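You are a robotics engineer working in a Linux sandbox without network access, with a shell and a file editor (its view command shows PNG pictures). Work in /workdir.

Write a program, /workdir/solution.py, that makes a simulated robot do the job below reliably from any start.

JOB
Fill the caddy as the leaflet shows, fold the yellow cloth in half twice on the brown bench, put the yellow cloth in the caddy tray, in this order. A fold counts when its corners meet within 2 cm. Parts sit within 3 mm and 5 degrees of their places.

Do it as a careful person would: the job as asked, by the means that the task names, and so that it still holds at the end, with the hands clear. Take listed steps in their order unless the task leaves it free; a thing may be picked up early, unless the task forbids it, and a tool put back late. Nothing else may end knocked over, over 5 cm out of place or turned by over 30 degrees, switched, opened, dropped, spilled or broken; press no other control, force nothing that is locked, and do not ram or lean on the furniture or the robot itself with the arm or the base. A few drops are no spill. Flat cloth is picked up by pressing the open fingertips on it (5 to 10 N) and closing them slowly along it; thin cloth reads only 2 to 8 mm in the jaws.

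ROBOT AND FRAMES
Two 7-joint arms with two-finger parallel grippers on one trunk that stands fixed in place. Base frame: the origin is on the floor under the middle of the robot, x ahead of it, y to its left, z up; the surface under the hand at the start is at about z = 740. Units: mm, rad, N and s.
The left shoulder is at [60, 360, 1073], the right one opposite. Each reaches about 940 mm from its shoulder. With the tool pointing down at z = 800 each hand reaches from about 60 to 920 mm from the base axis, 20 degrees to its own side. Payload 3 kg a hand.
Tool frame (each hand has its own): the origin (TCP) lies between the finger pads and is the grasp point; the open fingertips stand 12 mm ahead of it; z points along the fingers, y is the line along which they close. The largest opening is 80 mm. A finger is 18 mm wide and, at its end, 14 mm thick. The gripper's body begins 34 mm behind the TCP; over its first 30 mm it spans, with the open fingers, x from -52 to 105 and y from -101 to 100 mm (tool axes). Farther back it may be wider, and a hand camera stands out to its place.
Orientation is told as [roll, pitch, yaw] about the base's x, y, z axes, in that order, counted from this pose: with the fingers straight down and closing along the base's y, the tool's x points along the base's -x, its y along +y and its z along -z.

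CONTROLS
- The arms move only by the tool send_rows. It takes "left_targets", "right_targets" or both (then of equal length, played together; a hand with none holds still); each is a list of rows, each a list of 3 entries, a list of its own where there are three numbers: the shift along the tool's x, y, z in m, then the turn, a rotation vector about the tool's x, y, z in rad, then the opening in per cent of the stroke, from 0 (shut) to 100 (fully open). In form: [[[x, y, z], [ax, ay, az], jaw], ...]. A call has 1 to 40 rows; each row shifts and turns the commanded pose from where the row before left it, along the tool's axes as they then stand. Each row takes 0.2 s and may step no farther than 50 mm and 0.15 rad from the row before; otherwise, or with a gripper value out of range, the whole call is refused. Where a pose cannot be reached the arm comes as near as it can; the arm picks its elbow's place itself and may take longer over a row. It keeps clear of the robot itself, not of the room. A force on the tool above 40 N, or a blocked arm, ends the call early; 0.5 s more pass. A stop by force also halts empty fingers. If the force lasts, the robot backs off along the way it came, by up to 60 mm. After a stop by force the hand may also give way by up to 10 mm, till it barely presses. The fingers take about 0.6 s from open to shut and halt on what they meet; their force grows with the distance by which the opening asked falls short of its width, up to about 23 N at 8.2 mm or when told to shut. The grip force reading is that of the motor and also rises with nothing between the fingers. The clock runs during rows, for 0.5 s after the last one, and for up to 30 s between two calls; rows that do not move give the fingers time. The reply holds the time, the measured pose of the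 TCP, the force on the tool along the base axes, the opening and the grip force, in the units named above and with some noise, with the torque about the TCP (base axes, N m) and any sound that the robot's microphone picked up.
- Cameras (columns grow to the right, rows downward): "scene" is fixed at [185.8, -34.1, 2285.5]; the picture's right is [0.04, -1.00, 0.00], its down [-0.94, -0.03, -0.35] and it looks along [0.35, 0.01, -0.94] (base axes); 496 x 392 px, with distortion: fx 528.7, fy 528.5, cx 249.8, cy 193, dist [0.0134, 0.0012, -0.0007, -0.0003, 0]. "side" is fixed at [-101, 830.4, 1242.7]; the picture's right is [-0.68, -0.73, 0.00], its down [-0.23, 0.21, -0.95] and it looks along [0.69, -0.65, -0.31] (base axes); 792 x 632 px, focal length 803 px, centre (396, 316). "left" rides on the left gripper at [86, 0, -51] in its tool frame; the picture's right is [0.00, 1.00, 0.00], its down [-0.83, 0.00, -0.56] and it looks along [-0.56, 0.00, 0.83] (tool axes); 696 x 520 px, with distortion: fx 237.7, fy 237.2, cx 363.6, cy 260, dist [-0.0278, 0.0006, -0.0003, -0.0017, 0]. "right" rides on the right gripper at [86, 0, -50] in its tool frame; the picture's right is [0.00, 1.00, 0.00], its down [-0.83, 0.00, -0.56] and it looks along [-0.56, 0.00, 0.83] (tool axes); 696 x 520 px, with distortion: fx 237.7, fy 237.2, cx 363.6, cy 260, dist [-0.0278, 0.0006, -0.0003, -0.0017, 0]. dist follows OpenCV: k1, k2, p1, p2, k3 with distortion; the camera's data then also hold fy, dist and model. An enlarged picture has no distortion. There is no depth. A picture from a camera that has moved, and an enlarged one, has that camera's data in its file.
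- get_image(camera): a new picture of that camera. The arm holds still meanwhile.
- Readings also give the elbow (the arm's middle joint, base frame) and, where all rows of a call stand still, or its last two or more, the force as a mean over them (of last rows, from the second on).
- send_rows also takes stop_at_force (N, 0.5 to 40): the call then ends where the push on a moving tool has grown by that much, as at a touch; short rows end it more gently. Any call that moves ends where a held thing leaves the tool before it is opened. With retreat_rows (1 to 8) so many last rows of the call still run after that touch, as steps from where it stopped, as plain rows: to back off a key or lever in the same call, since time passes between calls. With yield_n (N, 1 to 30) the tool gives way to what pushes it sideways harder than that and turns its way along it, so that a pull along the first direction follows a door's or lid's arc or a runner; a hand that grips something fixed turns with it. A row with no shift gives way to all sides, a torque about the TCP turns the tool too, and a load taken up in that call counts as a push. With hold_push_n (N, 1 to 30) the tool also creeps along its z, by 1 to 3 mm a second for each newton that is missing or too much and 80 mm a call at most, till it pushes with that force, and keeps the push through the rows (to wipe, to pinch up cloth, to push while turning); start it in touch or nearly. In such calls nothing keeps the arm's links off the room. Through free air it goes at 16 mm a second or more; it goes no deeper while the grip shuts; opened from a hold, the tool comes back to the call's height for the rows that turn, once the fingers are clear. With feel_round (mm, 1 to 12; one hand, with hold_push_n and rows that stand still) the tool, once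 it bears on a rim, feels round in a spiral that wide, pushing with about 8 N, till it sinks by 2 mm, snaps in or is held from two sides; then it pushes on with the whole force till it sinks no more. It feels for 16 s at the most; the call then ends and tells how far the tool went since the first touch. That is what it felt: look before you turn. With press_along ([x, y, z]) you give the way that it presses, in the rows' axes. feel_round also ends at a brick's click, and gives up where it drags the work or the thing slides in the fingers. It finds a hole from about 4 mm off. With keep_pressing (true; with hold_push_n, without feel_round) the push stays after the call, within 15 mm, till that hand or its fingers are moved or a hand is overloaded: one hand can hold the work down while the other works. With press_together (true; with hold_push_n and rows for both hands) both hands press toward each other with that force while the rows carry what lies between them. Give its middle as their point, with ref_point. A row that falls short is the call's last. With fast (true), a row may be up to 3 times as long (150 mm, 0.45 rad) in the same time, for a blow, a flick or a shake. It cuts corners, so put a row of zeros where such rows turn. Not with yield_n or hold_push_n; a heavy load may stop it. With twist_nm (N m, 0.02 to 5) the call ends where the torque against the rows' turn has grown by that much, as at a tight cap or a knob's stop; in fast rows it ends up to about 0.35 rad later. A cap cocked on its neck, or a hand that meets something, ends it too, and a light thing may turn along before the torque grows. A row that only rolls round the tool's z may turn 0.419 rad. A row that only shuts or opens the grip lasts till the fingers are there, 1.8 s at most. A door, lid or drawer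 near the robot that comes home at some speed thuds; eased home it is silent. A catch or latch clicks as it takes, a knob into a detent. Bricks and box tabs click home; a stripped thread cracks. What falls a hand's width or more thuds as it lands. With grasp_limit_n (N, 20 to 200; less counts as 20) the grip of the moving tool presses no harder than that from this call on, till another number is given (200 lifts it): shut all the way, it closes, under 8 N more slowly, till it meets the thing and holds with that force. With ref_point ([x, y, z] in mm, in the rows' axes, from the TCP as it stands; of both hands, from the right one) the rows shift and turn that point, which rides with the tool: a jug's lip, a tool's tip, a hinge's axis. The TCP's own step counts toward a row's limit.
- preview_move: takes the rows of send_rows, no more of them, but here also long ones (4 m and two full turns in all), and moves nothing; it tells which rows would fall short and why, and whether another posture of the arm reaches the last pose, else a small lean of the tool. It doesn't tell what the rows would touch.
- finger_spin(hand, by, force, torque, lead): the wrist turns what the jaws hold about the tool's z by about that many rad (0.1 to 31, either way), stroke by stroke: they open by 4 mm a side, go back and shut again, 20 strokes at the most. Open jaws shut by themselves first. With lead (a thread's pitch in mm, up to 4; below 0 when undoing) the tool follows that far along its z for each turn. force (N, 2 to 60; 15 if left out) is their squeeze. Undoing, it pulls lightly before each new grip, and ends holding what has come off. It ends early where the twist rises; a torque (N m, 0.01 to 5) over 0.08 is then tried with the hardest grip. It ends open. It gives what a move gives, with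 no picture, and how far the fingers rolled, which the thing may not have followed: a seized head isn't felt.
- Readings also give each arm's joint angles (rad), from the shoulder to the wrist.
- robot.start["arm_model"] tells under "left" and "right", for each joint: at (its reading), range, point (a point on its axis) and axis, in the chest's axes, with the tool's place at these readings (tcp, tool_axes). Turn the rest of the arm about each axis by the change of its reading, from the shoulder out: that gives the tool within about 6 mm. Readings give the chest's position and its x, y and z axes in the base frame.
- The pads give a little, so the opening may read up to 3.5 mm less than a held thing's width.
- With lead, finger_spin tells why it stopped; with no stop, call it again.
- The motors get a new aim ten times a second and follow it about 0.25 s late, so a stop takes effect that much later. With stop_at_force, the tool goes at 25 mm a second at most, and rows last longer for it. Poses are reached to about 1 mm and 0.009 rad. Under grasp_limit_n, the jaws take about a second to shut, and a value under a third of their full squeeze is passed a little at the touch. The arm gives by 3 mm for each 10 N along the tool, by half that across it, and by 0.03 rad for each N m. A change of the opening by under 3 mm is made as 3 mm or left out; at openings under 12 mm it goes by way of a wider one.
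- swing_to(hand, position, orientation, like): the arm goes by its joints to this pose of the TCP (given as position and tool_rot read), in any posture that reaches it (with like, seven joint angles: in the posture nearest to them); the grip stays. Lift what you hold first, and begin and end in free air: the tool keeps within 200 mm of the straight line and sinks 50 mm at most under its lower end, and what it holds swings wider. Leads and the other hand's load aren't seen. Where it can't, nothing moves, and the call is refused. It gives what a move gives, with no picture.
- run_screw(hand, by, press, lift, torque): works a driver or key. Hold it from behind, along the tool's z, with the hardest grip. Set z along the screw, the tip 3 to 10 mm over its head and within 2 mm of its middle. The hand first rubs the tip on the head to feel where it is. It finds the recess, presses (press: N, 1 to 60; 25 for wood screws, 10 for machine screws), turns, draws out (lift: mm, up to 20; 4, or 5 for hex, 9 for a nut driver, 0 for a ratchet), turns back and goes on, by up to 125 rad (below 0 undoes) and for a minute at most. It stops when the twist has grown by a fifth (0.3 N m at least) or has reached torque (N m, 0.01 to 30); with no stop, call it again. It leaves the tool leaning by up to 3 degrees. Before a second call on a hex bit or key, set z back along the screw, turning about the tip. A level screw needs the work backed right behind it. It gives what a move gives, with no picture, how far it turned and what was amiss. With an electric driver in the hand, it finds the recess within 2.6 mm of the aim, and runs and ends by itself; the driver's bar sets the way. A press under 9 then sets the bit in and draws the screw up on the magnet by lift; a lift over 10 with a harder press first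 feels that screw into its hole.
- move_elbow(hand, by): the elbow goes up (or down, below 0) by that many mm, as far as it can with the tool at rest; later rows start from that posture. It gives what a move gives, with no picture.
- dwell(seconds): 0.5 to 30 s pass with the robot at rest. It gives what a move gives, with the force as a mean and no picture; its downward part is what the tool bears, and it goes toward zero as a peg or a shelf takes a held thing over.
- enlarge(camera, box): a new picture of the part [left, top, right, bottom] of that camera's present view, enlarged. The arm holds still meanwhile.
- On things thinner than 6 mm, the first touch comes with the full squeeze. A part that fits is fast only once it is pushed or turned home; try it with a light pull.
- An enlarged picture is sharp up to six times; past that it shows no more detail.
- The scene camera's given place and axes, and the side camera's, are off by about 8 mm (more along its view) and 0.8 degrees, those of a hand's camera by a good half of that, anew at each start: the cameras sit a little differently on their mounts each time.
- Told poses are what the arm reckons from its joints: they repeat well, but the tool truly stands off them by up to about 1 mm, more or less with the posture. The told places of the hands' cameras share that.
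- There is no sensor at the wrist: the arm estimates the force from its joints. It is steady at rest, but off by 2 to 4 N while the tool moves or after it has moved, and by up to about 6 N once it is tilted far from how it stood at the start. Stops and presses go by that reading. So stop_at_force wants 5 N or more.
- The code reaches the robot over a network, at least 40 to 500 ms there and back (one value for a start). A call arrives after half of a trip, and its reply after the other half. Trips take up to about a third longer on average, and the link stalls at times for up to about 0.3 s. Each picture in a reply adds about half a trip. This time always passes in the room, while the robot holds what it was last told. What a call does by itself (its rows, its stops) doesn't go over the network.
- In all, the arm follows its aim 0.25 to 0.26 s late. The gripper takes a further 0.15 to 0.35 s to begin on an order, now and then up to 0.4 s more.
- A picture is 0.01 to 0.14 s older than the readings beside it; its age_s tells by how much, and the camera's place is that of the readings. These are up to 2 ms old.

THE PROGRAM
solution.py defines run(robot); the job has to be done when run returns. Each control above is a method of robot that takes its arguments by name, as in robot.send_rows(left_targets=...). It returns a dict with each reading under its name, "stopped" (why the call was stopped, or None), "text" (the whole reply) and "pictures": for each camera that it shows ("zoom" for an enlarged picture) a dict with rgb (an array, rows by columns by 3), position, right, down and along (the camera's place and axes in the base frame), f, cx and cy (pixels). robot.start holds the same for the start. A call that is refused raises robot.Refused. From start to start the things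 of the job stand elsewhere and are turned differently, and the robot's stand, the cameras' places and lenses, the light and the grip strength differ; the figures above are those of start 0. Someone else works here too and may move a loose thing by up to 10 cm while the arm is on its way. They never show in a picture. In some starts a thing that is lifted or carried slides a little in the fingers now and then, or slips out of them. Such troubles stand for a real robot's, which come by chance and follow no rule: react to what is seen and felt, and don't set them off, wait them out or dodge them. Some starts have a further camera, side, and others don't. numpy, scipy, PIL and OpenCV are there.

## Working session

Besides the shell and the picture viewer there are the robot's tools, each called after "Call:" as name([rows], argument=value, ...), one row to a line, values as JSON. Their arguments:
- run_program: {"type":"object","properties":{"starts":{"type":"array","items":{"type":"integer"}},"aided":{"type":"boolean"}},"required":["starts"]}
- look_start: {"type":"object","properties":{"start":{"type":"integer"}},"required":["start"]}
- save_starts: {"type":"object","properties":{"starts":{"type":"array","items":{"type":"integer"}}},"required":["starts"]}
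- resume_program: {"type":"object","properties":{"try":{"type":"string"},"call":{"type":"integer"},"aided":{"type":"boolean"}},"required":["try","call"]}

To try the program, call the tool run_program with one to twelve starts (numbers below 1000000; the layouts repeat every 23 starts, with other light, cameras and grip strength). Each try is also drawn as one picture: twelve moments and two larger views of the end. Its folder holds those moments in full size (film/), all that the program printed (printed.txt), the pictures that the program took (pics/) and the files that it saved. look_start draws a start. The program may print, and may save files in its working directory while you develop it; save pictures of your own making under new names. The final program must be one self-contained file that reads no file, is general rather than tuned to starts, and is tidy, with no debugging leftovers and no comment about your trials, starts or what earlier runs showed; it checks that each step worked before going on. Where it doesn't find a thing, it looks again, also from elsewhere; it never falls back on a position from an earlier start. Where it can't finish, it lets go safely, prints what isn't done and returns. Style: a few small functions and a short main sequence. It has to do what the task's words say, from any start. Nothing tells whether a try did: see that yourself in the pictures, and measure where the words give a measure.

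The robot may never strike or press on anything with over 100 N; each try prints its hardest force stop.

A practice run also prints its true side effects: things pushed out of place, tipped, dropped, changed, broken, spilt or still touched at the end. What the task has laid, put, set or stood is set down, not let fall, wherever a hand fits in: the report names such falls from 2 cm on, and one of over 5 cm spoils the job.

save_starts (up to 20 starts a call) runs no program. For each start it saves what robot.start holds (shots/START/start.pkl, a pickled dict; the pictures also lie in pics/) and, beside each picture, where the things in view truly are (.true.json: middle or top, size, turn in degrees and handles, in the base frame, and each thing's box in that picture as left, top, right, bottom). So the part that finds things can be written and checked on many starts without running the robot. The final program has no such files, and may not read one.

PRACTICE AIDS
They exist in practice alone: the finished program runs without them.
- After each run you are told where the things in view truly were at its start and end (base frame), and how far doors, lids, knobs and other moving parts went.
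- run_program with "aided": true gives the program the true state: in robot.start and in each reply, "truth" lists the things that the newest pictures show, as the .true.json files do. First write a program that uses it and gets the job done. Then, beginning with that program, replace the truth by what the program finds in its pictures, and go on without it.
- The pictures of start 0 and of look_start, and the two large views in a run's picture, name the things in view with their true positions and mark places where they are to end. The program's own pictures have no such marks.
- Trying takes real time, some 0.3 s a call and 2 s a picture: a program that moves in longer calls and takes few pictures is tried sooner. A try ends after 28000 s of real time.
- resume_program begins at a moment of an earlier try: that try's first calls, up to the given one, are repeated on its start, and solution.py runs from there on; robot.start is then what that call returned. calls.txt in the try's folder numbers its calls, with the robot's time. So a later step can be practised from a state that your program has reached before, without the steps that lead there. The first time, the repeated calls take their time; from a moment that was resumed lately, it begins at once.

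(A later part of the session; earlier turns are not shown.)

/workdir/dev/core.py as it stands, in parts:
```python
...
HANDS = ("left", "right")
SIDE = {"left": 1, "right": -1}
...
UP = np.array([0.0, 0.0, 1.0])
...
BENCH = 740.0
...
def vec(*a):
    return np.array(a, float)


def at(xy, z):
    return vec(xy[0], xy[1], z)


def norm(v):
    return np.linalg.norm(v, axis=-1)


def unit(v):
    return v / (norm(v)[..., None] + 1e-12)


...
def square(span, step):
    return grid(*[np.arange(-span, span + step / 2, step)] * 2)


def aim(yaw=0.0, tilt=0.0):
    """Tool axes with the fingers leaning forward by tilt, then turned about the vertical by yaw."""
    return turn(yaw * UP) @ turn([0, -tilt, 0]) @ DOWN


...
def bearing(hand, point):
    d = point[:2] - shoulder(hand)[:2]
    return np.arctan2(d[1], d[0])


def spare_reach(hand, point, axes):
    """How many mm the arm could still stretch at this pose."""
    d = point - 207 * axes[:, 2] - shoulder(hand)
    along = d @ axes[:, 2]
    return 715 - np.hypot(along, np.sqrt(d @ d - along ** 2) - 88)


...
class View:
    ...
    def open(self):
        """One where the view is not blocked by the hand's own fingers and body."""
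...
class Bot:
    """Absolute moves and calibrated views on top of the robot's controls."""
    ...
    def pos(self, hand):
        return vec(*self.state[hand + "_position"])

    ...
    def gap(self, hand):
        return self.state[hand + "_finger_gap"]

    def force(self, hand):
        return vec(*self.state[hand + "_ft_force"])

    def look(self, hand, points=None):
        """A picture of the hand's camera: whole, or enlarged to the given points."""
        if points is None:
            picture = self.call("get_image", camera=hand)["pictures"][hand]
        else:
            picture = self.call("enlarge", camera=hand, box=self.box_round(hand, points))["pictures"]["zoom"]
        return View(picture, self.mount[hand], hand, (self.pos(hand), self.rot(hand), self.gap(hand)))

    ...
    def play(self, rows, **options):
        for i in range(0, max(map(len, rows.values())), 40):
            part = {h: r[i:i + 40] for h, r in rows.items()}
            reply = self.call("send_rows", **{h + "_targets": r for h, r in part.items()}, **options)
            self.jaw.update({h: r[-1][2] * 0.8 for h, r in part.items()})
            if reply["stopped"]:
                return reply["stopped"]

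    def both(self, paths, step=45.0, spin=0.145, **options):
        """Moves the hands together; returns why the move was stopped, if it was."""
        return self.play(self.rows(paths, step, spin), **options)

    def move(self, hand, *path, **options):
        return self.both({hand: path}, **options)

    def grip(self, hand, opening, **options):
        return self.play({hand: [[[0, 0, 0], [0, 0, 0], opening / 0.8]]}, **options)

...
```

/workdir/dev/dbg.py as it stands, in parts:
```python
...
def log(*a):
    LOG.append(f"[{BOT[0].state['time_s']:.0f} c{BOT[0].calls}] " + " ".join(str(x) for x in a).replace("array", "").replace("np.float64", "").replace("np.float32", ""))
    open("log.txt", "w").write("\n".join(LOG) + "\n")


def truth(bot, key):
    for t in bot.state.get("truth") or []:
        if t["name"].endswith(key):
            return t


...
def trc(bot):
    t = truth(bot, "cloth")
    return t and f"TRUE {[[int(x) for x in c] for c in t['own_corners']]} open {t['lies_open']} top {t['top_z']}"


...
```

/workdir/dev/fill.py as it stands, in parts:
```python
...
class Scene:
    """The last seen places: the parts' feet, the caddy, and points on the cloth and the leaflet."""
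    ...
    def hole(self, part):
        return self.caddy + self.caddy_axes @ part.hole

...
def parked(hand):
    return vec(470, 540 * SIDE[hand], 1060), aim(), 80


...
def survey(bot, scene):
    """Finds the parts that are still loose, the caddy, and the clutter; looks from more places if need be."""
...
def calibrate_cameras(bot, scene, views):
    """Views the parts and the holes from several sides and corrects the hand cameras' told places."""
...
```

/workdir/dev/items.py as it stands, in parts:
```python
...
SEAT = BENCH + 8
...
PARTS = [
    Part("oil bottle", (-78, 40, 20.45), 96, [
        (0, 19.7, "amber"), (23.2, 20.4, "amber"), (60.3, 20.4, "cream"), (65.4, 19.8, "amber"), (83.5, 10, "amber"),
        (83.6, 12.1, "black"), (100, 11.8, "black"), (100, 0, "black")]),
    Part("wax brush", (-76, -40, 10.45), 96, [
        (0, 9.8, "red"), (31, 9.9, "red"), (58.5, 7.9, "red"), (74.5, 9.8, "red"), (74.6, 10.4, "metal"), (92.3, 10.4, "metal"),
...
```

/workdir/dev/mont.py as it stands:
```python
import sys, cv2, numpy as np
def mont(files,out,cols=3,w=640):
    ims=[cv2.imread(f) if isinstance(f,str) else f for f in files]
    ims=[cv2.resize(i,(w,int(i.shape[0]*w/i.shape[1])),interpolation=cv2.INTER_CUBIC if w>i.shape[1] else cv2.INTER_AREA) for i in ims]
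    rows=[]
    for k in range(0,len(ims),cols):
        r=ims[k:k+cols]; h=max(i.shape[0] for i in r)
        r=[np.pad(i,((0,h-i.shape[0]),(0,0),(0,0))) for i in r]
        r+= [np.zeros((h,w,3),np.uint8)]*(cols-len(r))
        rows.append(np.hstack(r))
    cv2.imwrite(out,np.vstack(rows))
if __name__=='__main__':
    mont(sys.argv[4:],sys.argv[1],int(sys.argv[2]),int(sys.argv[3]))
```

```bash
cd /workdir && for s in 0 1 3 7 9 18; do echo "== $s"; grep -E "mount|STOPPED|TROUBLE|INSERT|MOVED|real" runs/007_start$s/log.txt | cut -c1-230 | sed 's/; the commanded pose is now the measured one//'; done
```

```text
== 0
[22 c15] mount {'left': ([-0.08,  5.5 , -9.3 , -0.  ,  0.  ,  0.01]), 'right': ([-0.97,  1.63,  3.15, -0.  , -0.  ,  0.01])} [ 730.45 -321.03  768.  ] 0.0018001458771055331 {'oil bottle': ([621.8, 205.4, 740. ]), 'wax brush': ([63
[50 c32] INSERT oil bottle (0, 0) -0.2 [ 1.6 -1.2  1.3] TRUE [653.0, -280.0, 798.0] tilt 0 z [748.0, 848.0]
[77 c51] INSERT wax brush (0, 0) 0.6 [ 1.4 -0.2  3. ] TRUE [654.0, -361.0, 809.0] tilt 0 z [748.0, 869.0]
[134 c89] INSERT touch-up pen (0, 0) 1.5 [ 1.4 -0.2  1.5] TRUE [655.0, -423.0, 804.0] tilt 1 z [748.0, 860.0]
[151 c101] STOPPED stopped in row 4 (left hand): the held thing left the tool
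[151 c101] TROUBLE the left hand did not get there: stopped in row 4 (left hand): the held thing left the tool 0.0 79.7 TRUE [884.0, 329.0, 761.0] tilt 0 z [740.0, 783.0]
[154 c102] TROUBLE TRUE [884.0, 329.0, 761.0] tilt 0 z [740.0, 783.0]
[182 c120] STOPPED stopped in row 9 (left hand): the held thing left the tool
[182 c120] TROUBLE the left hand did not get there: stopped in row 9 (left hand): the held thing left the tool 0.0 79.7 TRUE [820.0, 207.0, 761.0] tilt 0 z [740.0, 783.0]
[185 c121] TROUBLE TRUE [820.0, 207.0, 761.0] tilt 0 z [740.0, 783.0]
[223 c148] INSERT wax tin (0, 0) 6.0 [-0.6  1.1  1.9] TRUE [596.0, -236.0, 771.0] tilt 3 z [747.0, 794.0]
[233 c157] INSERT wax tin (0, 0) 2.2 [ 0.7 -0.2  1.6] TRUE [595.0, -235.0, 770.0] tilt 0 z [748.0, 791.0]
[288 c195] INSERT filler stick (0, 0) 19.4 [1.9 0.6 0.1] TRUE [592.0, -326.0, 806.0] tilt 2 z [766.0, 845.0]
[299 c204] INSERT filler stick (0, 0) 19.9 [0.8 0.1 1. ] TRUE [591.0, -326.0, 807.0] tilt 2 z [767.0, 846.0]
[309 c213] INSERT filler stick (1.3, 0) 1.0 [ 0.7 -1.1  1.8] TRUE [592.0, -325.0, 787.0] tilt 2 z [748.0, 827.0]
[328 c225] STOPPED stopped in row 13 (left hand): the held thing left the tool
[328 c225] TROUBLE the left hand did not get there: stopped in row 13 (left hand): the held thing left the tool 0.0 79.9 TRUE [669.0, 98.0, 753.0] tilt 90 z [736.0, 770.0]
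[331 c226] TROUBLE TRUE [668.0, 99.0, 752.0] tilt 90 z [735.0, 769.0]
[359 c245] real 603
== 1
[18 c15] mount {'left': ([-0.54,  4.32, -4.57, -0.  ,  0.  , -0.01]), 'right': ([ 2.58, -2.14,  0.96, -0.01,  0.  ,  0.  ])} [ 730.86 -170.98  768.  ] 0.0014656135920950522 {'oil bottle': ([584.5, 334.8, 740. ]), 'wax brush': ([85
[41 c32] INSERT oil bottle (0, 0) 1.7 [ 0.7 -0.1  0.1] TRUE [652.0, -130.0, 798.0] tilt 0 z [748.0, 848.0]
[64 c51] INSERT wax brush (0, 0) 1.5 [-1.3 -0.5  0.7] TRUE [655.0, -209.0, 809.0] tilt 1 z [748.0, 869.0]
[109 c89] INSERT touch-up pen (0, 0) 0.2 [-0.1  2.9  1.9] TRUE [655.0, -273.0, 804.0] tilt 1 z [748.0, 860.0]
[132 c106] INSERT wax tin (0, 0) 3.1 [-0.4 -0.7  0.8] TRUE [595.0, -85.0, 770.0] tilt 0 z [748.0, 791.0]
[150 c119] TROUBLE the left hand did not get there: None 28.0 80.1 TRUE [577.0, 179.0, 829.0] tilt 0 z [790.0, 868.0]
[153 c120] TROUBLE TRUE [577.0, 179.0, 829.0] tilt 0 z [790.0, 868.0]
[185 c146] INSERT filler stick (0, 0) 1.6 [0.9 1.6 1.8] TRUE [592.0, -176.0, 787.0] tilt 2 z [748.0, 827.0]
[231 c184] INSERT graphite puffer (0, 0) 27.5 [-0.9  1.8  0.5] TRUE [598.0, -254.0, 816.0] tilt 1 z [768.0, 865.0]
[238 c193] INSERT graphite puffer (0, 0) 30.3 [0.  0.2 0.7] TRUE [603.0, -252.0, 817.0] tilt 11 z [767.0, 867.0]
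[244 c202] INSERT graphite puffer (1.3, 0) 30.7 [-0.7  0.7 -1.1] TRUE [605.0, -251.0, 817.0] tilt 11 z [767.0, 867.0]
[251 c211] INSERT graphite puffer (-1.3, 0) 30.4 [ 0.9  0.2 -0.1] TRUE [604.0, -254.0, 817.0] tilt 11 z [768.0, 866.0]
[259 c220] INSERT graphite puffer (0, 1.2) 19.0 [ 1.2  0.6 -0.3] TRUE [603.0, -253.0, 806.0] tilt 15 z [756.0, 855.0]
[266 c229] INSERT graphite puffer (0, -1.2) 28.8 [0.7 1.4 1.3] TRUE [605.0, -255.0, 817.0] tilt 11 z [768.0, 867.0]
[273 c238] INSERT graphite puffer (2.6, 0) 30.6 [0.9 1.3 0.6] TRUE [607.0, -252.0, 817.0] tilt 12 z [768.0, 867.0]
[280 c247] INSERT graphite puffer (-2.6, 0) 18.8 [0.2 2.1 1.3] TRUE [602.0, -254.0, 806.0] tilt 15 z [756.0, 855.0]
[281 c248] TROUBLE the graphite puffer does not go into its hole 80.1 22.7 TRUE [602.0, -254.0, 830.0] tilt 15 z [781.0, 880.0]
[284 c249] TROUBLE TRUE [602.0, -254.0, 830.0] tilt 15 z [781.0, 880.0]
[304 c267] STOPPED stopped in row 1 (right hand): the force on the tool passed its limit at 46 N (the readings are from after the stop)
[328 c291] TROUBLE the caddy is no longer at its place 80.1 22.7 TRUE [601.0, -293.0, 858.0] tilt 0 z [810.0, 906.0]
[331 c292] TROUBLE TRUE [601.0, -293.0, 858.0] tilt 0 z [810.0, 906.0]
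[353 c311] real 660
== 3
[19 c15] mount {'left': ([ 1.1 , -0.54, -0.2 , -0.  ,  0.01, -0.  ]), 'right': ([-4.15,  2.27, -0.79, -0.  ,  0.01, -0.  ])} [ 730.07 -469.84  768.  ] 0.001666061833505478 {'oil bottle': ([696.6,  51.2, 740. ]), 'wax brush': ([810
[44 c32] INSERT oil bottle (0, 0) 0.8 [ 0.   0.4 -0.6] TRUE [652.0, -429.0, 798.0] tilt 0 z [748.0, 848.0]
[68 c51] INSERT wax brush (0, 0) 0.1 [0.  0.1 0.6] TRUE [654.0, -510.0, 809.0] tilt 0 z [748.0, 869.0]
[93 c70] INSERT touch-up pen (0, 0) 1.5 [-0.4  0.7  0.3] TRUE [655.0, -573.0, 804.0] tilt 1 z [748.0, 860.0]
[112 c82] STOPPED stopped in row 15 (right hand): the held thing left the tool
[112 c82] TROUBLE the right hand did not get there: stopped in row 15 (right hand): the held thing left the tool 80.0 0.0 TRUE [602.0, -234.0, 761.0] tilt 0 z [740.0, 783.0]
[114 c83] TROUBLE TRUE [602.0, -234.0, 761.0] tilt 0 z [740.0, 783.0]
[145 c109] INSERT wax tin (0, 0) 1.3 [-1.   0.9  0.3] TRUE [596.0, -385.0, 770.0] tilt 0 z [748.0, 791.0]
[170 c128] INSERT filler stick (0, 0) 2.4 [-0.8  0.6 -1.2] TRUE [592.0, -474.0, 787.0] tilt 2 z [748.0, 827.0]
[198 c147] INSERT graphite puffer (0, 0) 20.2 [-0.5  0.3 -0.3] TRUE [590.0, -556.0, 816.0] tilt 2 z [767.0, 864.0]
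[207 c156] INSERT graphite puffer (0, 0) 19.7 [-0.1  0.7 -1. ] TRUE [590.0, -555.0, 816.0] tilt 3 z [767.0, 864.0]
[216 c165] INSERT graphite puffer (1.3, 0) 0.4 [-1.   0.5 -0.3] TRUE [591.0, -555.0, 796.0] tilt 0 z [748.0, 844.0]
[218 c168] real 397
== 7
[21 c15] mount {'left': ([ 0.96,  1.4 ,  1.  , -0.01,  0.  ,  0.  ]), 'right': ([-1.14,  6.68, -0.26, -0.01,  0.01,  0.  ])} [ 730.14 -471.11  768.  ] 0.0005028599440299149 {'oil bottle': ([709.2, 239.2, 740. ]), 'wax brush': ([82
[52 c32] INSERT oil bottle (0, 0) 0.7 [-1.3  1.2  0.6] TRUE [652.0, -431.0, 798.0] tilt 0 z [748.0, 848.0]
[107 c69] INSERT wax brush (0, 0) 0.1 [-0.7  0.4  0.7] TRUE [654.0, -509.0, 809.0] tilt 0 z [748.0, 869.0]
[163 c107] INSERT touch-up pen (0, 0) -0.6 [-1.1 -1.7  1.6] TRUE [655.0, -572.0, 804.0] tilt 0 z [748.0, 860.0]
[224 c146] INSERT wax tin (0, 0) 1.0 [-1.2  0.3  0.3] TRUE [594.0, -385.0, 770.0] tilt 0 z [748.0, 791.0]
[253 c165] INSERT filler stick (0, 0) 19.6 [-0.4  0.9 -0.6] TRUE [591.0, -475.0, 806.0] tilt 1 z [766.0, 845.0]
[260 c171] INSERT filler stick (0, 0) 1.3 [-0.9  0.1  0.4] TRUE [592.0, -475.0, 787.0] tilt 1 z [748.0, 827.0]
[277 c182] STOPPED stopped in row 16 (right hand): the held thing left the tool
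[277 c182] TROUBLE the right hand did not get there: stopped in row 16 (right hand): the held thing left the tool 80.0 0.0 TRUE [675.0, -243.0, 752.0] tilt 90 z [740.0, 764.0]
[280 c183] TROUBLE TRUE [644.0, 33.0, 752.0] tilt 90 z [736.0, 768.0]
[305 c201] real 516
== 9
[21 c15] mount {'left': ([-3.36, -1.64, -5.22,  0.  ,  0.  , -0.  ]), 'right': ([ 0.17,  2.79, -3.48, -0.  ,  0.01,  0.  ])} [ 732.1  -370.82  768.  ] 0.0001982320467502988 {'oil bottle': ([800.8, 437.3, 740. ]), 'wax brush': ([84
[79 c51] INSERT oil bottle (0, 0) -0.1 [-2.   0.   2.8] TRUE [652.0, -330.0, 798.0] tilt 0 z [748.0, 848.0]
[137 c90] INSERT wax brush (0, 0) -0.1 [-1.8  0.9  2.3] TRUE [655.0, -409.0, 809.0] tilt 0 z [748.0, 869.0]
[192 c125] INSERT touch-up pen (0, 0) -1.0 [-2.4  1.4  3.4] TRUE [655.0, -473.0, 804.0] tilt 0 z [748.0, 860.0]
[222 c145] INSERT wax tin (0, 0) 2.5 [-0.5 -1.2 -0.2] TRUE [594.0, -285.0, 770.0] tilt 0 z [748.0, 791.0]
[252 c162] INSERT filler stick (0, 0) 1.3 [-1.1 -0.8  1.7] TRUE [592.0, -375.0, 787.0] tilt 2 z [748.0, 827.0]
[281 c181] INSERT graphite puffer (0, 0) 20.7 [-2.4  0.2  1.4] TRUE [589.0, -456.0, 816.0] tilt 1 z [768.0, 864.0]
[290 c190] INSERT graphite puffer (0, 0) 19.1 [-1.3  0.4  1.9] TRUE [591.0, -456.0, 815.0] tilt 0 z [767.0, 863.0]
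[301 c199] INSERT graphite puffer (1.3, 0) 0.0 [-3.2  0.6  3.9] TRUE [591.0, -456.0, 796.0] tilt 1 z [748.0, 844.0]
[304 c202] real 503
== 18
[23 c15] mount {'left': ([-0.73,  4.09,  1.3 , -0.  , -0.01,  0.  ]), 'right': ([ 4.56, -1.18,  4.79, -0.  ,  0.  , -0.  ])} [ 730.3  -670.31  768.  ] 0.0027591633106609772 {'oil bottle': ([767.2, 156.6, 740. ]), 'wax brush': ([77
[55 c31] INSERT oil bottle (0, 0) -0.1 [-0.7 -0.3 -0.4] TRUE [652.0, -629.0, 798.0] tilt 0 z [748.0, 848.0]
[87 c52] INSERT wax brush (0, 0) -0.0 [-0.9 -0.4  0.1] TRUE [654.0, -709.0, 809.0] tilt 0 z [748.0, 869.0]
[115 c71] INSERT touch-up pen (0, 0) 0.2 [-1.8  0.1  0.6] TRUE [655.0, -773.0, 804.0] tilt 1 z [748.0, 860.0]
[144 c91] INSERT wax tin (0, 0) 17.8 [-1.6  1.  -0.4] TRUE [587.0, -581.0, 790.0] tilt 4 z [765.0, 814.0]
[154 c100] INSERT wax tin (0, 0) 18.8 [-0.1  0.1 -0.7] TRUE [590.0, -585.0, 788.0] tilt 6 z [762.0, 813.0]
[164 c109] INSERT wax tin (1.3, 0) 18.4 [-1.6  0.7 -1.3] TRUE [593.0, -585.0, 787.0] tilt 6 z [762.0, 813.0]
[172 c116] INSERT wax tin (-1.3, 0) 18.2 [-0.8  0.2 -1.5] TRUE [587.0, -584.0, 789.0] tilt 5 z [764.0, 814.0]
[182 c125] INSERT wax tin (0, 1.2) 19.2 [-0.6  0.  -1.6] TRUE [590.0, -584.0, 789.0] tilt 7 z [762.0, 815.0]
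[192 c134] INSERT wax tin (0, -1.2) 19.4 [-0.1  0.2 -2.1] TRUE [587.0, -586.0, 788.0] tilt 9 z [761.0, 815.0]
[201 c143] INSERT wax tin (2.6, 0) 24.8 [-1.3  1.2 -0.8] TRUE [592.0, -588.0, 791.0] tilt 10 z [763.0, 818.0]
[211 c152] INSERT wax tin (-2.6, 0) 28.0 [-0.8 -0.7 -1.9] TRUE [586.0, -586.0, 787.0] tilt 22 z [752.0, 821.0]
[212 c153] TROUBLE the wax tin does not go into its hole 80.0 52.1 TRUE [587.0, -586.0, 812.0] tilt 22 z [777.0, 846.0]
[215 c154] TROUBLE TRUE [586.0, -586.0, 812.0] tilt 22 z [778.0, 846.0]
[276 c193] INSERT filler stick (0, 0) 19.9 [ 0.6 -0.8 -1.4] TRUE [591.0, -676.0, 806.0] tilt 2 z [767.0, 846.0]
[287 c202] INSERT filler stick (0, 0) 0.2 [ 1.6 -0.4 -0.1] TRUE [591.0, -675.0, 787.0] tilt 1 z [748.0, 827.0]
[317 c222] INSERT graphite puffer (0, 0) 18.5 [-0.9 -0.2 -1. ] TRUE [591.0, -756.0, 814.0] tilt 0 z [766.0, 862.0]
[328 c231] INSERT graphite puffer (0, 0) 0.0 [ 0.   0.5 -0.7] TRUE [591.0, -756.0, 796.0] tilt 1 z [748.0, 844.0]
[331 c234] real 580
```

```bash
cd /workdir && cat dev/lv.py; grep -A12 "PLAN graphite" runs/007_start1/log.txt | cut -c1-200 | tail -32 | head -24;  grep -A14 "PLAN wax tin" runs/007_start18/log.txt | cut -c1-200 | head -16
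```

```text
import pickle,sys,cv2,numpy as np
sys.path.insert(0,'/workdir/dev')
from mont import mont
def load(run):
    V=pickle.load(open(f'/workdir/runs/{run}/views.pkl','rb'))
    for v in V: v['pic']['rgb']=cv2.imdecode(v['pic']['rgb'],1)
    return V
if __name__=='__main__':
    ims=[]
    for a in sys.argv[3:]:
        run,cs=a.split(':'); V={v['call']:v for v in load(run)}
        for c in (cs.split(',') if cs!='all' else V):
            im=V[int(c)]['pic']['rgb'][...,::-1].copy(); cv2.putText(im,f"{run.split('_')[1]} c{c}",(5,22),0,.8,(0,0,255),2); ims.append(im)
    mont(ims,'/workdir/dev/m.png',int(sys.argv[1]),int(sys.argv[2]))
[225 c179] slide 0.37 [ 0. -0.  6.] -> [-9.28 -0.62  7.3 ] [-0.2   0.61] [ 581.99 -259.42  817.79] TRUE [590.0, -256.0, 858.0] tilt 0 z [810.0, 906.0]
[225 c179] caddy [ 729.12 -171.43  768.98] [-0.55 -1.12  0.98]
[229 c183] near [-0.23  0.38  0.22]
[231 c184] INSERT graphite puffer (0, 0) 27.5 [-0.9  1.8  0.5] TRUE [598.0, -254.0, 816.0] tilt 1 z [768.0, 865.0]
[232 c188] slide 0.39 [ 3.45 -0.   -2.91] -> [0.62 0.12 0.7 ] [-8.7  -0.12] [ 591.37 -255.64  811.44] TRUE [599.0, -253.0, 851.0] tilt 1 z [803.0, 900.0]
[232 c188] caddy [ 729.05 -171.13  768.95] [-0.07  0.3   0.95]
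[237 c192] near [-0.91 -0.04  0.52]
--
[292 c258] PLAN graphite puffer -3.2 right [15. 22. 37.] [595.  40. 740.]
[298 c260] spot graphite puffer [ 596. -254.  740.] 0.69
[299 c262] spot graphite puffer [ 600.33 -252.32  740.  ] 0.52
[301 c264] spot graphite puffer [ 601.88 -252.    740.  ] 0.46
[304 c267] STOPPED stopped in row 1 (right hand): the force on the tool passed its limit at 46 N (the readings are from after the stop); the commanded pose is now the measured one
[305 c268] gripped 21.0 [ 2.57  0.7  72.2 ] [-0.6  1.1  7.2] TRUE [591.0, -255.0, 796.0] tilt 1 z [748.0, 844.0]
[305 c269] A [-8.73 -1.1   7.63] [-0.13  1.08] [ 592.62 -256.35  747.63] TRUE [591.0, -255.0, 796.0] tilt 1 z [748.0, 844.0]
[310 c273] slide 0.54 [ 0.  -0.  -1.5] -> [-0.06  0.2   0.22] [-0.47  0.15] [594.79  40.85 782.82] TRUE [594.0, 41.0, 831.0] tilt 0 z [783.0, 879.0]
[314 c277] near [-0.55 -0.16 -0.33]
[315 c278] stand -0.4 TRUE [595.0, 40.0, 788.0] tilt 1 z [740.0, 836.0]
[317 c280] left TRUE [595.0, 40.0, 788.0] tilt 0 z [740.0, 836.0]
[317 c280] PLAN graphite puffer 10.0 right [28. 37. 17.] [ 600.9 -292.8  748. ]
[319 c282] spot graphite puffer [595.  40. 740.] 0.7
[321 c284] spot graphite puffer [595.21  38.84 740.  ] 0.59
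[322 c286] spot graphite puffer [599.18  39.24 740.  ] 0.48
[324 c287] gripped 22.7 [-0.51 -0.32 65.4 ] [1.5 0.4 1.2] TRUE [595.0, 40.0, 788.0] tilt 0 z [740.0, 836.0]
[118 c73] PLAN wax tin 12.3 right [ 15.  31. -23.] [ 594.31 -585.79  748.  ]
[122 c75] spot wax tin [773.65 -85.46 740.  ] 0.72
[125 c77] spot wax tin [773.39 -84.22 740.  ] 0.49
[127 c79] spot wax tin [786.01 -73.7  740.  ] 0.36
[130 c81] gripped 53.2 [ 0.01 -0.04 36.4 ] [-1.4  0.2 -0.7] TRUE [771.0, -80.0, 762.0] tilt 0 z [740.0, 783.0]
[130 c82] A [ 0.17 -0.9  -1.81] [-1.74 -0.07] [782.29 -75.95 738.19] TRUE [771.0, -80.0, 762.0] tilt 0 z [740.0, 783.0]
[137 c86] slide 0.64 [0. 0. 0.] -> [-2.43 -0.15  0.13] [-1.35 -0.02] [ 592.34 -584.48  809.94] TRUE [585.0, -579.0, 834.0] tilt 2 z [811.0, 856.0]
[137 c86] caddy [ 730.19 -669.65  768.46] [-0.16  0.76  0.46]
[142 c90] near [-0.56 -0.61 -0.07]
[144 c91] INSERT wax tin (0, 0) 17.8 [-1.6  1.  -0.4] TRUE [587.0, -581.0, 790.0] tilt 4 z [765.0, 814.0]
[146 c95] slide 0.65 [0. 0. 3.] -> [-5.99  2.84  2.84] [ 0.97 -0.48] [ 589.32 -579.84  813.82] TRUE [586.0, -580.0, 835.0] tilt 4 z [810.0, 859.0]
[146 c95] caddy [ 730.19 -669.83  768.63] [ 0.   -0.17  0.63]
[152 c99] near [-0.54  0.1  -0.02]
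[154 c100] INSERT wax tin (0, 0) 18.8 [-0.1  0.1 -0.7] TRUE [590.0, -585.0, 788.0] tilt 6 z [762.0, 813.0]
[156 c104] slide 0.68 [0. 0. 3.] -> [-2.2  -0.28  0.16] [2.78 0.22] [ 593.1  -585.28  811.33] TRUE [591.0, -585.0, 832.0] tilt 6 z [807.0, 858.0]
--
```

```bash
cd /workdir && python3 dev/lv.py 3 520 007_start18:79,82,85,86 007_start1:178,179
```

```text
(no output)
```

View /workdir/dev/m.png

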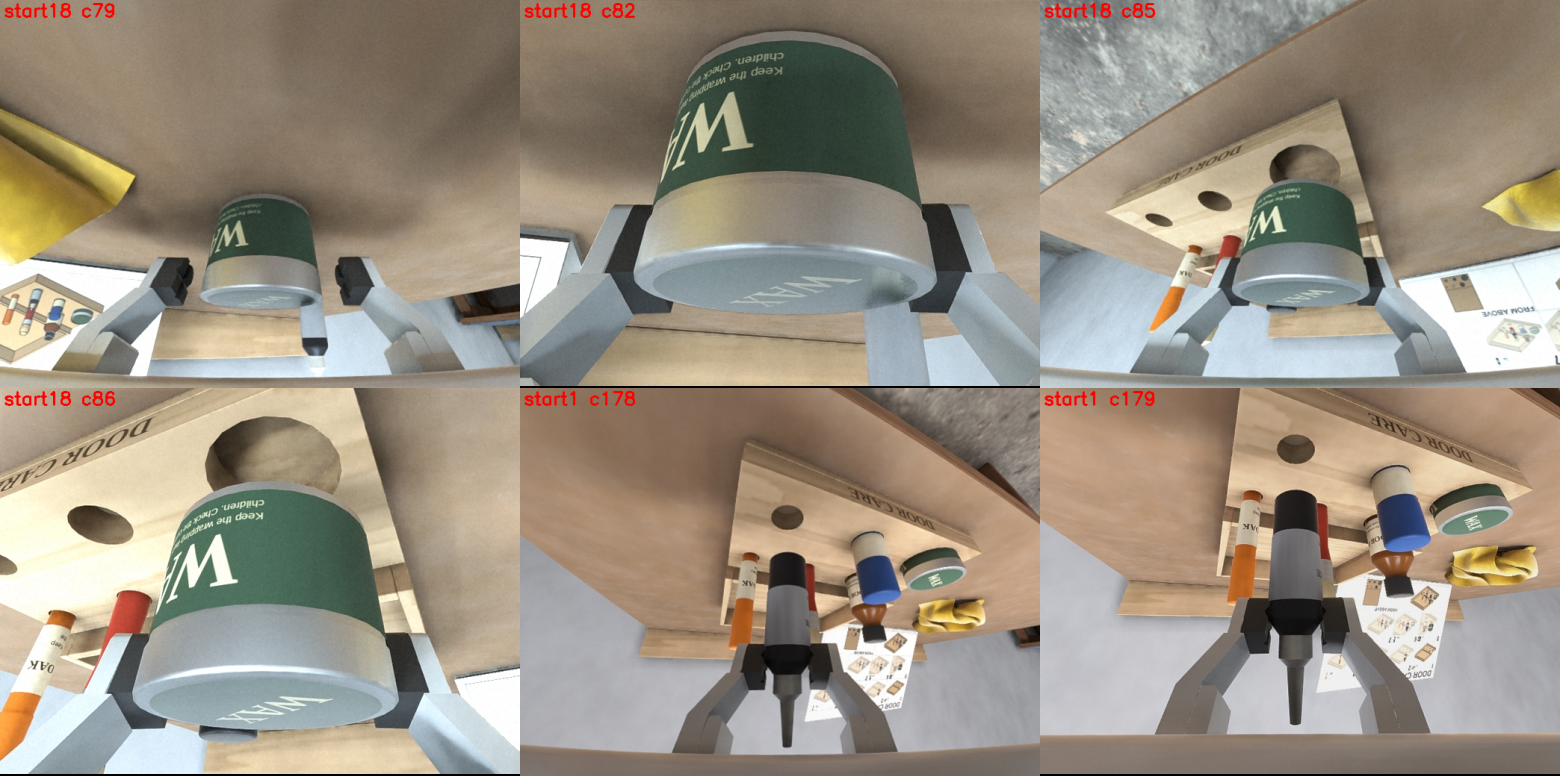

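```bash
cd /workdir
cat > dev/quick.py <<'EOF'


# ---- dev only: throw the parts off the bench
def quick_clear(bot, scene):
    calibrate_cameras(bot, scene, survey(bot, scene))
    y0 = max(0, scene.caddy[1] + 325)
    for part, foot in sorted(scene.feet.items(), key=lambda f: -f[0].height):
        if foot[1] > y0 + 340:
            continue
        hand = "left"
        for tilt in (0.15, 0.3, 0.45, 0.6, 0.7):
            axes = aim(bearing(hand, foot), tilt)
            if spare_reach(hand, foot + part.hold * UP, axes) > 5:
                break
        bot.both({"left": [(at(foot, 920), axes, 80)], "right": [parked("right")]}, step=140, spin=0.4, fast=True)
        bot.move(hand, (foot + part.hold * UP, axes, 80))
        bot.grip(hand, 0)
        bot.move(hand, (at(foot, 980), None, None), (vec(400, 560, 980), aim(), None), step=140, spin=0.4, fast=True)
        bot.grip(hand, 80)
    scene.feet = {p: at(scene.hole(p), SEAT) for p in PARTS}
    scene.seated = list(PARTS)


def corners(bot):
    return vec(*truth(bot, "cloth")["own_corners"])
EOF
cat > dev/c1.py <<'EOF'


def lean_for(hand, point, yaw):
    for tilt in np.radians(np.arange(0, 41, 5)):
        if spare_reach(hand, point, aim(yaw, tilt)) > 12:
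            break
    return aim(yaw, tilt)


def pinch(bot, grips, opening=34):
    """grips: {hand: (point, axes)}"""
    bot.both({h: [(at(p, BENCH + 90), a, opening), (at(p, BENCH + 24), a, opening)] for h, (p, a) in grips.items()})
    for h, (p, a) in grips.items():
        tip = at(p, BENCH - 3) - 12 * a[:, 2]
        bot.move(h, (tip, a, None), step=3, stop_at_force=5)
        z = bot.pos(h)[2]
        bot.play({h: [[[0, 0, 0], [0, 0, 0], o / 0.8] for o in (opening, opening * 0.6, opening * 0.3, 0)]}, hold_push_n=7, press_along=(a.T @ -UP).tolist())
        log("pinch", h, p, round(z, 1), bot.pos(h), bot.gap(h), bot.force(h))


def top(bot, y0, name):
    bot.both({"left": [(at(bot.pos("left"), max(bot.pos("left")[2], 900)), None, 80)] + [(vec(620, y0 + 40, 1080), aim(), 80)] * 2,
              "right": [(at(bot.pos("right"), max(bot.pos("right")[2], 900)), None, 80)] + [(vec(560, y0 - 330, 1060), aim(), 80)] * 2})
    bot.look("left", vec(700, y0, BENCH) + square(230, 460))
    log("TOP", name, trc(bot))
    return corners(bot)


def inside(c, k, d=20):
    return c[k] + d * unit(at(c.mean(0) - c[k], 0))


def lay(bot, y0, span, hang, end_x):
    ax = {h: aim(0, 0.3) for h in HANDS}
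    pose = lambda x, z: {h: (vec(x, y0 + SIDE[h] * span / 2, z), ax[h], None) for h in HANDS}
    path = [pose(760, BENCH + hang + 50)] * 3
    bot.both({h: [(at(bot.pos(h), BENCH + 120), None, None)] + [p[h] for p in path] for h in HANDS}, step=30)
    log("hanging", bot.gap("left"), bot.gap("right"), bot.force("left"), bot.force("right"), trc(bot))
    bot.look("left")
    path = [pose(780, BENCH + hang), pose(end_x + 70, BENCH + 60), pose(end_x, BENCH + 22)]
    bot.both({h: [p[h] for p in path] for h in HANDS}, step=25)
    bot.both({h: [(None, None, 40)] * 3 for h in HANDS})


def run(robot):
    bot, scene = Bot(robot), Scene()
    quick_clear(bot, scene)
    y0 = max(0, scene.caddy[1] + 325)
    c = top(bot, y0, "start")
    l, r = (3, 1) if c[3, 1] > c[1, 1] else (1, 3)
    p = inside(c, l)
    pinch(bot, {"left": (p, lean_for("left", p, 0))})
    bot.both({"left": [(at(p, 900), None, None)] + [(vec(700, y0 + 60, 1230), aim(), None)] * 4, "right": [(vec(560, y0 - 200, 1000), aim(1.1, 0.9), 80)]}, step=35)
    for yaw in (0, -1.0, -2.0):
        bot.move("left", *[(None, aim(yaw), None)] * 4)
        bot.look("right")
        log("HANG", bot.pos("left"), bot.gap("left"), trc(bot))
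    bot.both({"left": [(vec(690, y0 - 150, 1170), aim(), None), (vec(690, y0 + 130, 800), None, None), (vec(690, y0 + 190, 765), None, None), (None, None, 50), (None, None, 50)],
              "right": [parked("right")]}, step=30)
    c = top(bot, y0, "kite")
    side = [norm(c[k] - c[l]) for k in (0, 2)]
    g = {"left": inside(c, l), "right": inside(c, r)}
    pinch(bot, {h: (p, lean_for(h, p, 0)) for h, p in g.items()})
    lay(bot, y0, 360, 210, 560)
    c = top(bot, y0, "triangle")
    k = 0 if c[0, 2] > c[2, 2] else 2
    g = {"left": inside(c, k), "right": inside(c, r)}
    pinch(bot, {h: (p, lean_for(h, p, 0)) for h, p in g.items()})
    lay(bot, y0, 262, 290, 550)
    c = top(bot, y0, "flat")
EOF
cat dev/core.py dev/items.py dev/fill.py dev/quick.py dev/c1.py dev/dbg.py > solution.py; python3 -c "import ast;ast.parse(open('solution.py').read())"; python3 -c "import mujoco" 2>&1 | tail -1
```

```text
(no output)
```

Call:
run_program(starts=[0,3,10,1], aided=true)

```text
start 0: the program ran to its end; ended at 150 s after 75 calls; force stops 0; side effects: ck oil on the floor; ck brush on the floor; ck pen on the floor; ck wax on the floor; picture: runs/008_start0/film.png
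truly, at the start (base frame, mm): door oil bottle middle [622.0, 206.0, 790.0], turned 21.0 degrees; round wax brush middle [636.0, 292.0, 800.0], turned -100.0 degrees; touch-up pen middle [712.0, 299.0, 796.0], turned -69.0 degrees; small wax tin middle [884.0, 330.0, 761.0], turned 20.0 degrees; filler stick middle [683.0, 347.0, 779.0], turned 173.0 degrees; lock graphite puffer middle [798.0, 406.0, 788.0], turned -1.0 degrees; yellow cloth middle [791.0, 4.0, 765.0], its own corners [[752.0, -11.0, 741.0], [830.0, -107.0, 746.0], [752.0, -44.0, 779.0], [753.0, 143.0, 741.0]], 20% lying open; brown bench top [871.0, 0.0, 740.0], turned -90.0 degrees; caddy tray top [790.0, -320.0, 748.0], turned -90.0 degrees; plywood caddy middle [730.0, -320.0, 762.0], turned -90.0 degrees
truly, at the end (base frame, mm): door oil bottle middle [-270.0, 882.0, 20.0], turned -33.0 degrees; round wax brush middle [451.0, 654.0, 11.0], turned 99.0 degrees; touch-up pen middle [219.0, 253.0, 8.0], turned 49.0 degrees; small wax tin middle [100.0, 558.0, 21.0], turned 159.0 degrees; filler stick middle [683.0, 347.0, 779.0], turned 173.0 degrees; lock graphite puffer middle [798.0, 406.0, 788.0], turned -1.0 degrees; yellow cloth middle [715.0, 4.0, 762.0], its own corners [[736.0, 21.0, 741.0], [633.0, 27.0, 741.0], [659.0, -41.0, 741.0], [779.0, -125.0, 741.0]], 25% lying open; brown bench top [871.0, 0.0, 740.0], turned -90.0 degrees; caddy tray top [793.0, -328.0, 748.0], turned -88.0 degrees; plywood caddy middle [733.0, -331.0, 762.0], turned -88.0 degrees

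start 3: the program ran to its end; ended at 161 s after 82 calls; force stops 1, the hardest at 40 N; side effects: ck oil on the floor; ck brush on the floor; ck pen on the floor; ck wax on the floor; ck filler on the floor; ck graphite on the floor; picture: runs/008_start3/film.png
truly, at the start (base frame, mm): door oil bottle middle [695.0, 53.0, 790.0], turned -146.0 degrees; round wax brush middle [807.0, 117.0, 800.0], turned -95.0 degrees; touch-up pen middle [716.0, 190.0, 796.0], turned -69.0 degrees; small wax tin middle [614.0, 143.0, 761.0], turned -130.0 degrees; filler stick middle [587.0, 46.0, 779.0], turned 30.0 degrees; lock graphite puffer middle [621.0, 292.0, 788.0], turned -128.0 degrees; yellow cloth middle [761.0, -119.0, 761.0], its own corners [[713.0, -96.0, 741.0], [705.0, -219.0, 743.0], [727.0, -140.0, 796.0], [818.0, 14.0, 741.0]], 23% lying open; brown bench top [871.0, -150.0, 740.0], turned -90.0 degrees; caddy tray top [790.0, -470.0, 748.0], turned -90.0 degrees; plywood caddy middle [730.0, -470.0, 762.0], turned -90.0 degrees
truly, at the end (base frame, mm): door oil bottle middle [190.0, 502.0, 20.0], turned 81.0 degrees; round wax brush middle [474.0, 671.0, 11.0], turned 163.0 degrees; touch-up pen middle [-1493.0, -1044.0, 8.0], turned -31.0 degrees; small wax tin middle [-155.0, 1777.0, 27.0], turned 130.0 degrees; filler stick middle [173.0, 568.0, 14.0], turned 88.0 degrees; lock graphite puffer middle [-70.0, 2407.0, 12.0], turned -92.0 degrees; yellow cloth middle [679.0, -163.0, 756.0], its own corners [[719.0, -237.0, 761.0], [596.0, -243.0, 749.0], [735.0, -231.0, 758.0], [814.0, -59.0, 741.0]], 31% lying open; brown bench top [871.0, -150.0, 740.0], turned -90.0 degrees; caddy tray top [790.0, -470.0, 748.0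], turned -90.0 degrees; plywood caddy middle [730.0, -470.0, 762.0], turned -90.0 degrees

start 10: the program ran to its end; ended at 174 s after 77 calls; force stops 0; side effects: ck oil on the floor; ck pen on the floor; ck wax on the floor; ck filler on the floor; ck graphite on the floor; picture: runs/008_start10/film.png
truly, at the start (base frame, mm): door oil bottle middle [860.0, 296.0, 790.0], turned -79.0 degrees; round wax brush middle [828.0, 482.0, 800.0], turned -83.0 degrees; touch-up pen middle [699.0, 321.0, 796.0], turned -125.0 degrees; small wax tin middle [603.0, 159.0, 761.0], turned 138.0 degrees; filler stick middle [566.0, 338.0, 779.0], turned 38.0 degrees; lock graphite puffer middle [587.0, 279.0, 788.0], turned -166.0 degrees; yellow cloth middle [806.0, 116.0, 770.0], its own corners [[770.0, 97.0, 741.0], [803.0, 0.0, 741.0], [756.0, 78.0, 783.0], [797.0, 247.0, 741.0]], 19% lying open; brown bench top [871.0, 50.0, 740.0], turned -90.0 degrees; caddy tray top [790.0, -270.0, 748.0], turned -90.0 degrees; plywood caddy middle [730.0, -270.0, 762.0], turned -90.0 degrees
truly, at the end (base frame, mm): door oil bottle middle [195.0, 597.0, 20.0], turned 151.0 degrees; round wax brush middle [828.0, 482.0, 800.0], turned -83.0 degrees; touch-up pen middle [449.0, 510.0, 8.0], turned -93.0 degrees; small wax tin middle [435.0, 561.0, 27.0], turned 92.0 degrees; filler stick middle [203.0, 541.0, 14.0], turned 115.0 degrees; lock graphite puffer middle [580.0, 303.0, 12.0], turned -30.0 degrees; yellow cloth middle [705.0, -52.0, 753.0], its own corners [[748.0, -133.0, 741.0], [552.0, -83.0, 741.0], [798.0, -143.0, 741.0], [744.0, 89.0, 741.0]], 37% lying open; brown bench top [871.0, 50.0, 740.0], turned -90.0 degrees; caddy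 tray top [793.0, -278.0, 748.0], turned -88.0 degrees; plywood caddy middle [733.0, -280.0, 762.0], turned -88.0 degrees

start 1: the program ran to its end; ended at 149 s after 77 calls; force stops 0; side effects: ck oil on the floor; ck brush on the floor; ck pen on the floor; ck filler on the floor; ck graphite on the floor; picture: runs/008_start1/film.png
truly, at the start (base frame, mm): door oil bottle middle [587.0, 335.0, 790.0], turned 36.0 degrees; round wax brush middle [849.0, 415.0, 800.0], turned -83.0 degrees; touch-up pen middle [739.0, 313.0, 796.0], turned -101.0 degrees; small wax tin middle [785.0, 642.0, 761.0], turned 128.0 degrees; filler stick middle [945.0, 463.0, 779.0], turned -108.0 degrees; lock graphite puffer middle [665.0, 331.0, 788.0], turned -121.0 degrees; yellow cloth middle [746.0, 227.0, 760.0], its own corners [[691.0, 232.0, 741.0], [744.0, 120.0, 741.0], [753.0, 212.0, 796.0], [802.0, 356.0, 741.0]], 25% lying open; brown bench top [871.0, 150.0, 740.0], turned -90.0 degrees; caddy tray top [790.0, -170.0, 748.0], turned -90.0 degrees; plywood caddy middle [730.0, -170.0, 762.0], turned -90.0 degrees
truly, at the end (base frame, mm): door oil bottle middle [201.0, 602.0, 20.0], turned 79.0 degrees; round wax brush middle [503.0, 536.0, 11.0], turned 88.0 degrees; touch-up pen middle [472.0, 571.0, 8.0], turned -108.0 degrees; small wax tin middle [785.0, 642.0, 761.0], turned 128.0 degrees; filler stick middle [-420.0, -576.0, 14.0], turned -21.0 degrees; lock graphite puffer middle [189.0, -90.0, 12.0], turned -104.0 degrees; yellow cloth middle [695.0, 266.0, 759.0], its own corners [[699.0, 263.0, 741.0], [695.0, 334.0, 741.0], [541.0, 315.0, 761.0], [733.0, 230.0, 779.0]], 24% lying open; brown bench top [871.0,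 150.0, 740.0], turned -90.0 degrees; caddy tray top [792.0, -178.0, 748.0], turned -88.0 degrees; plywood caddy middle [732.0, -180.0, 762.0], turned -88.0 degrees
```

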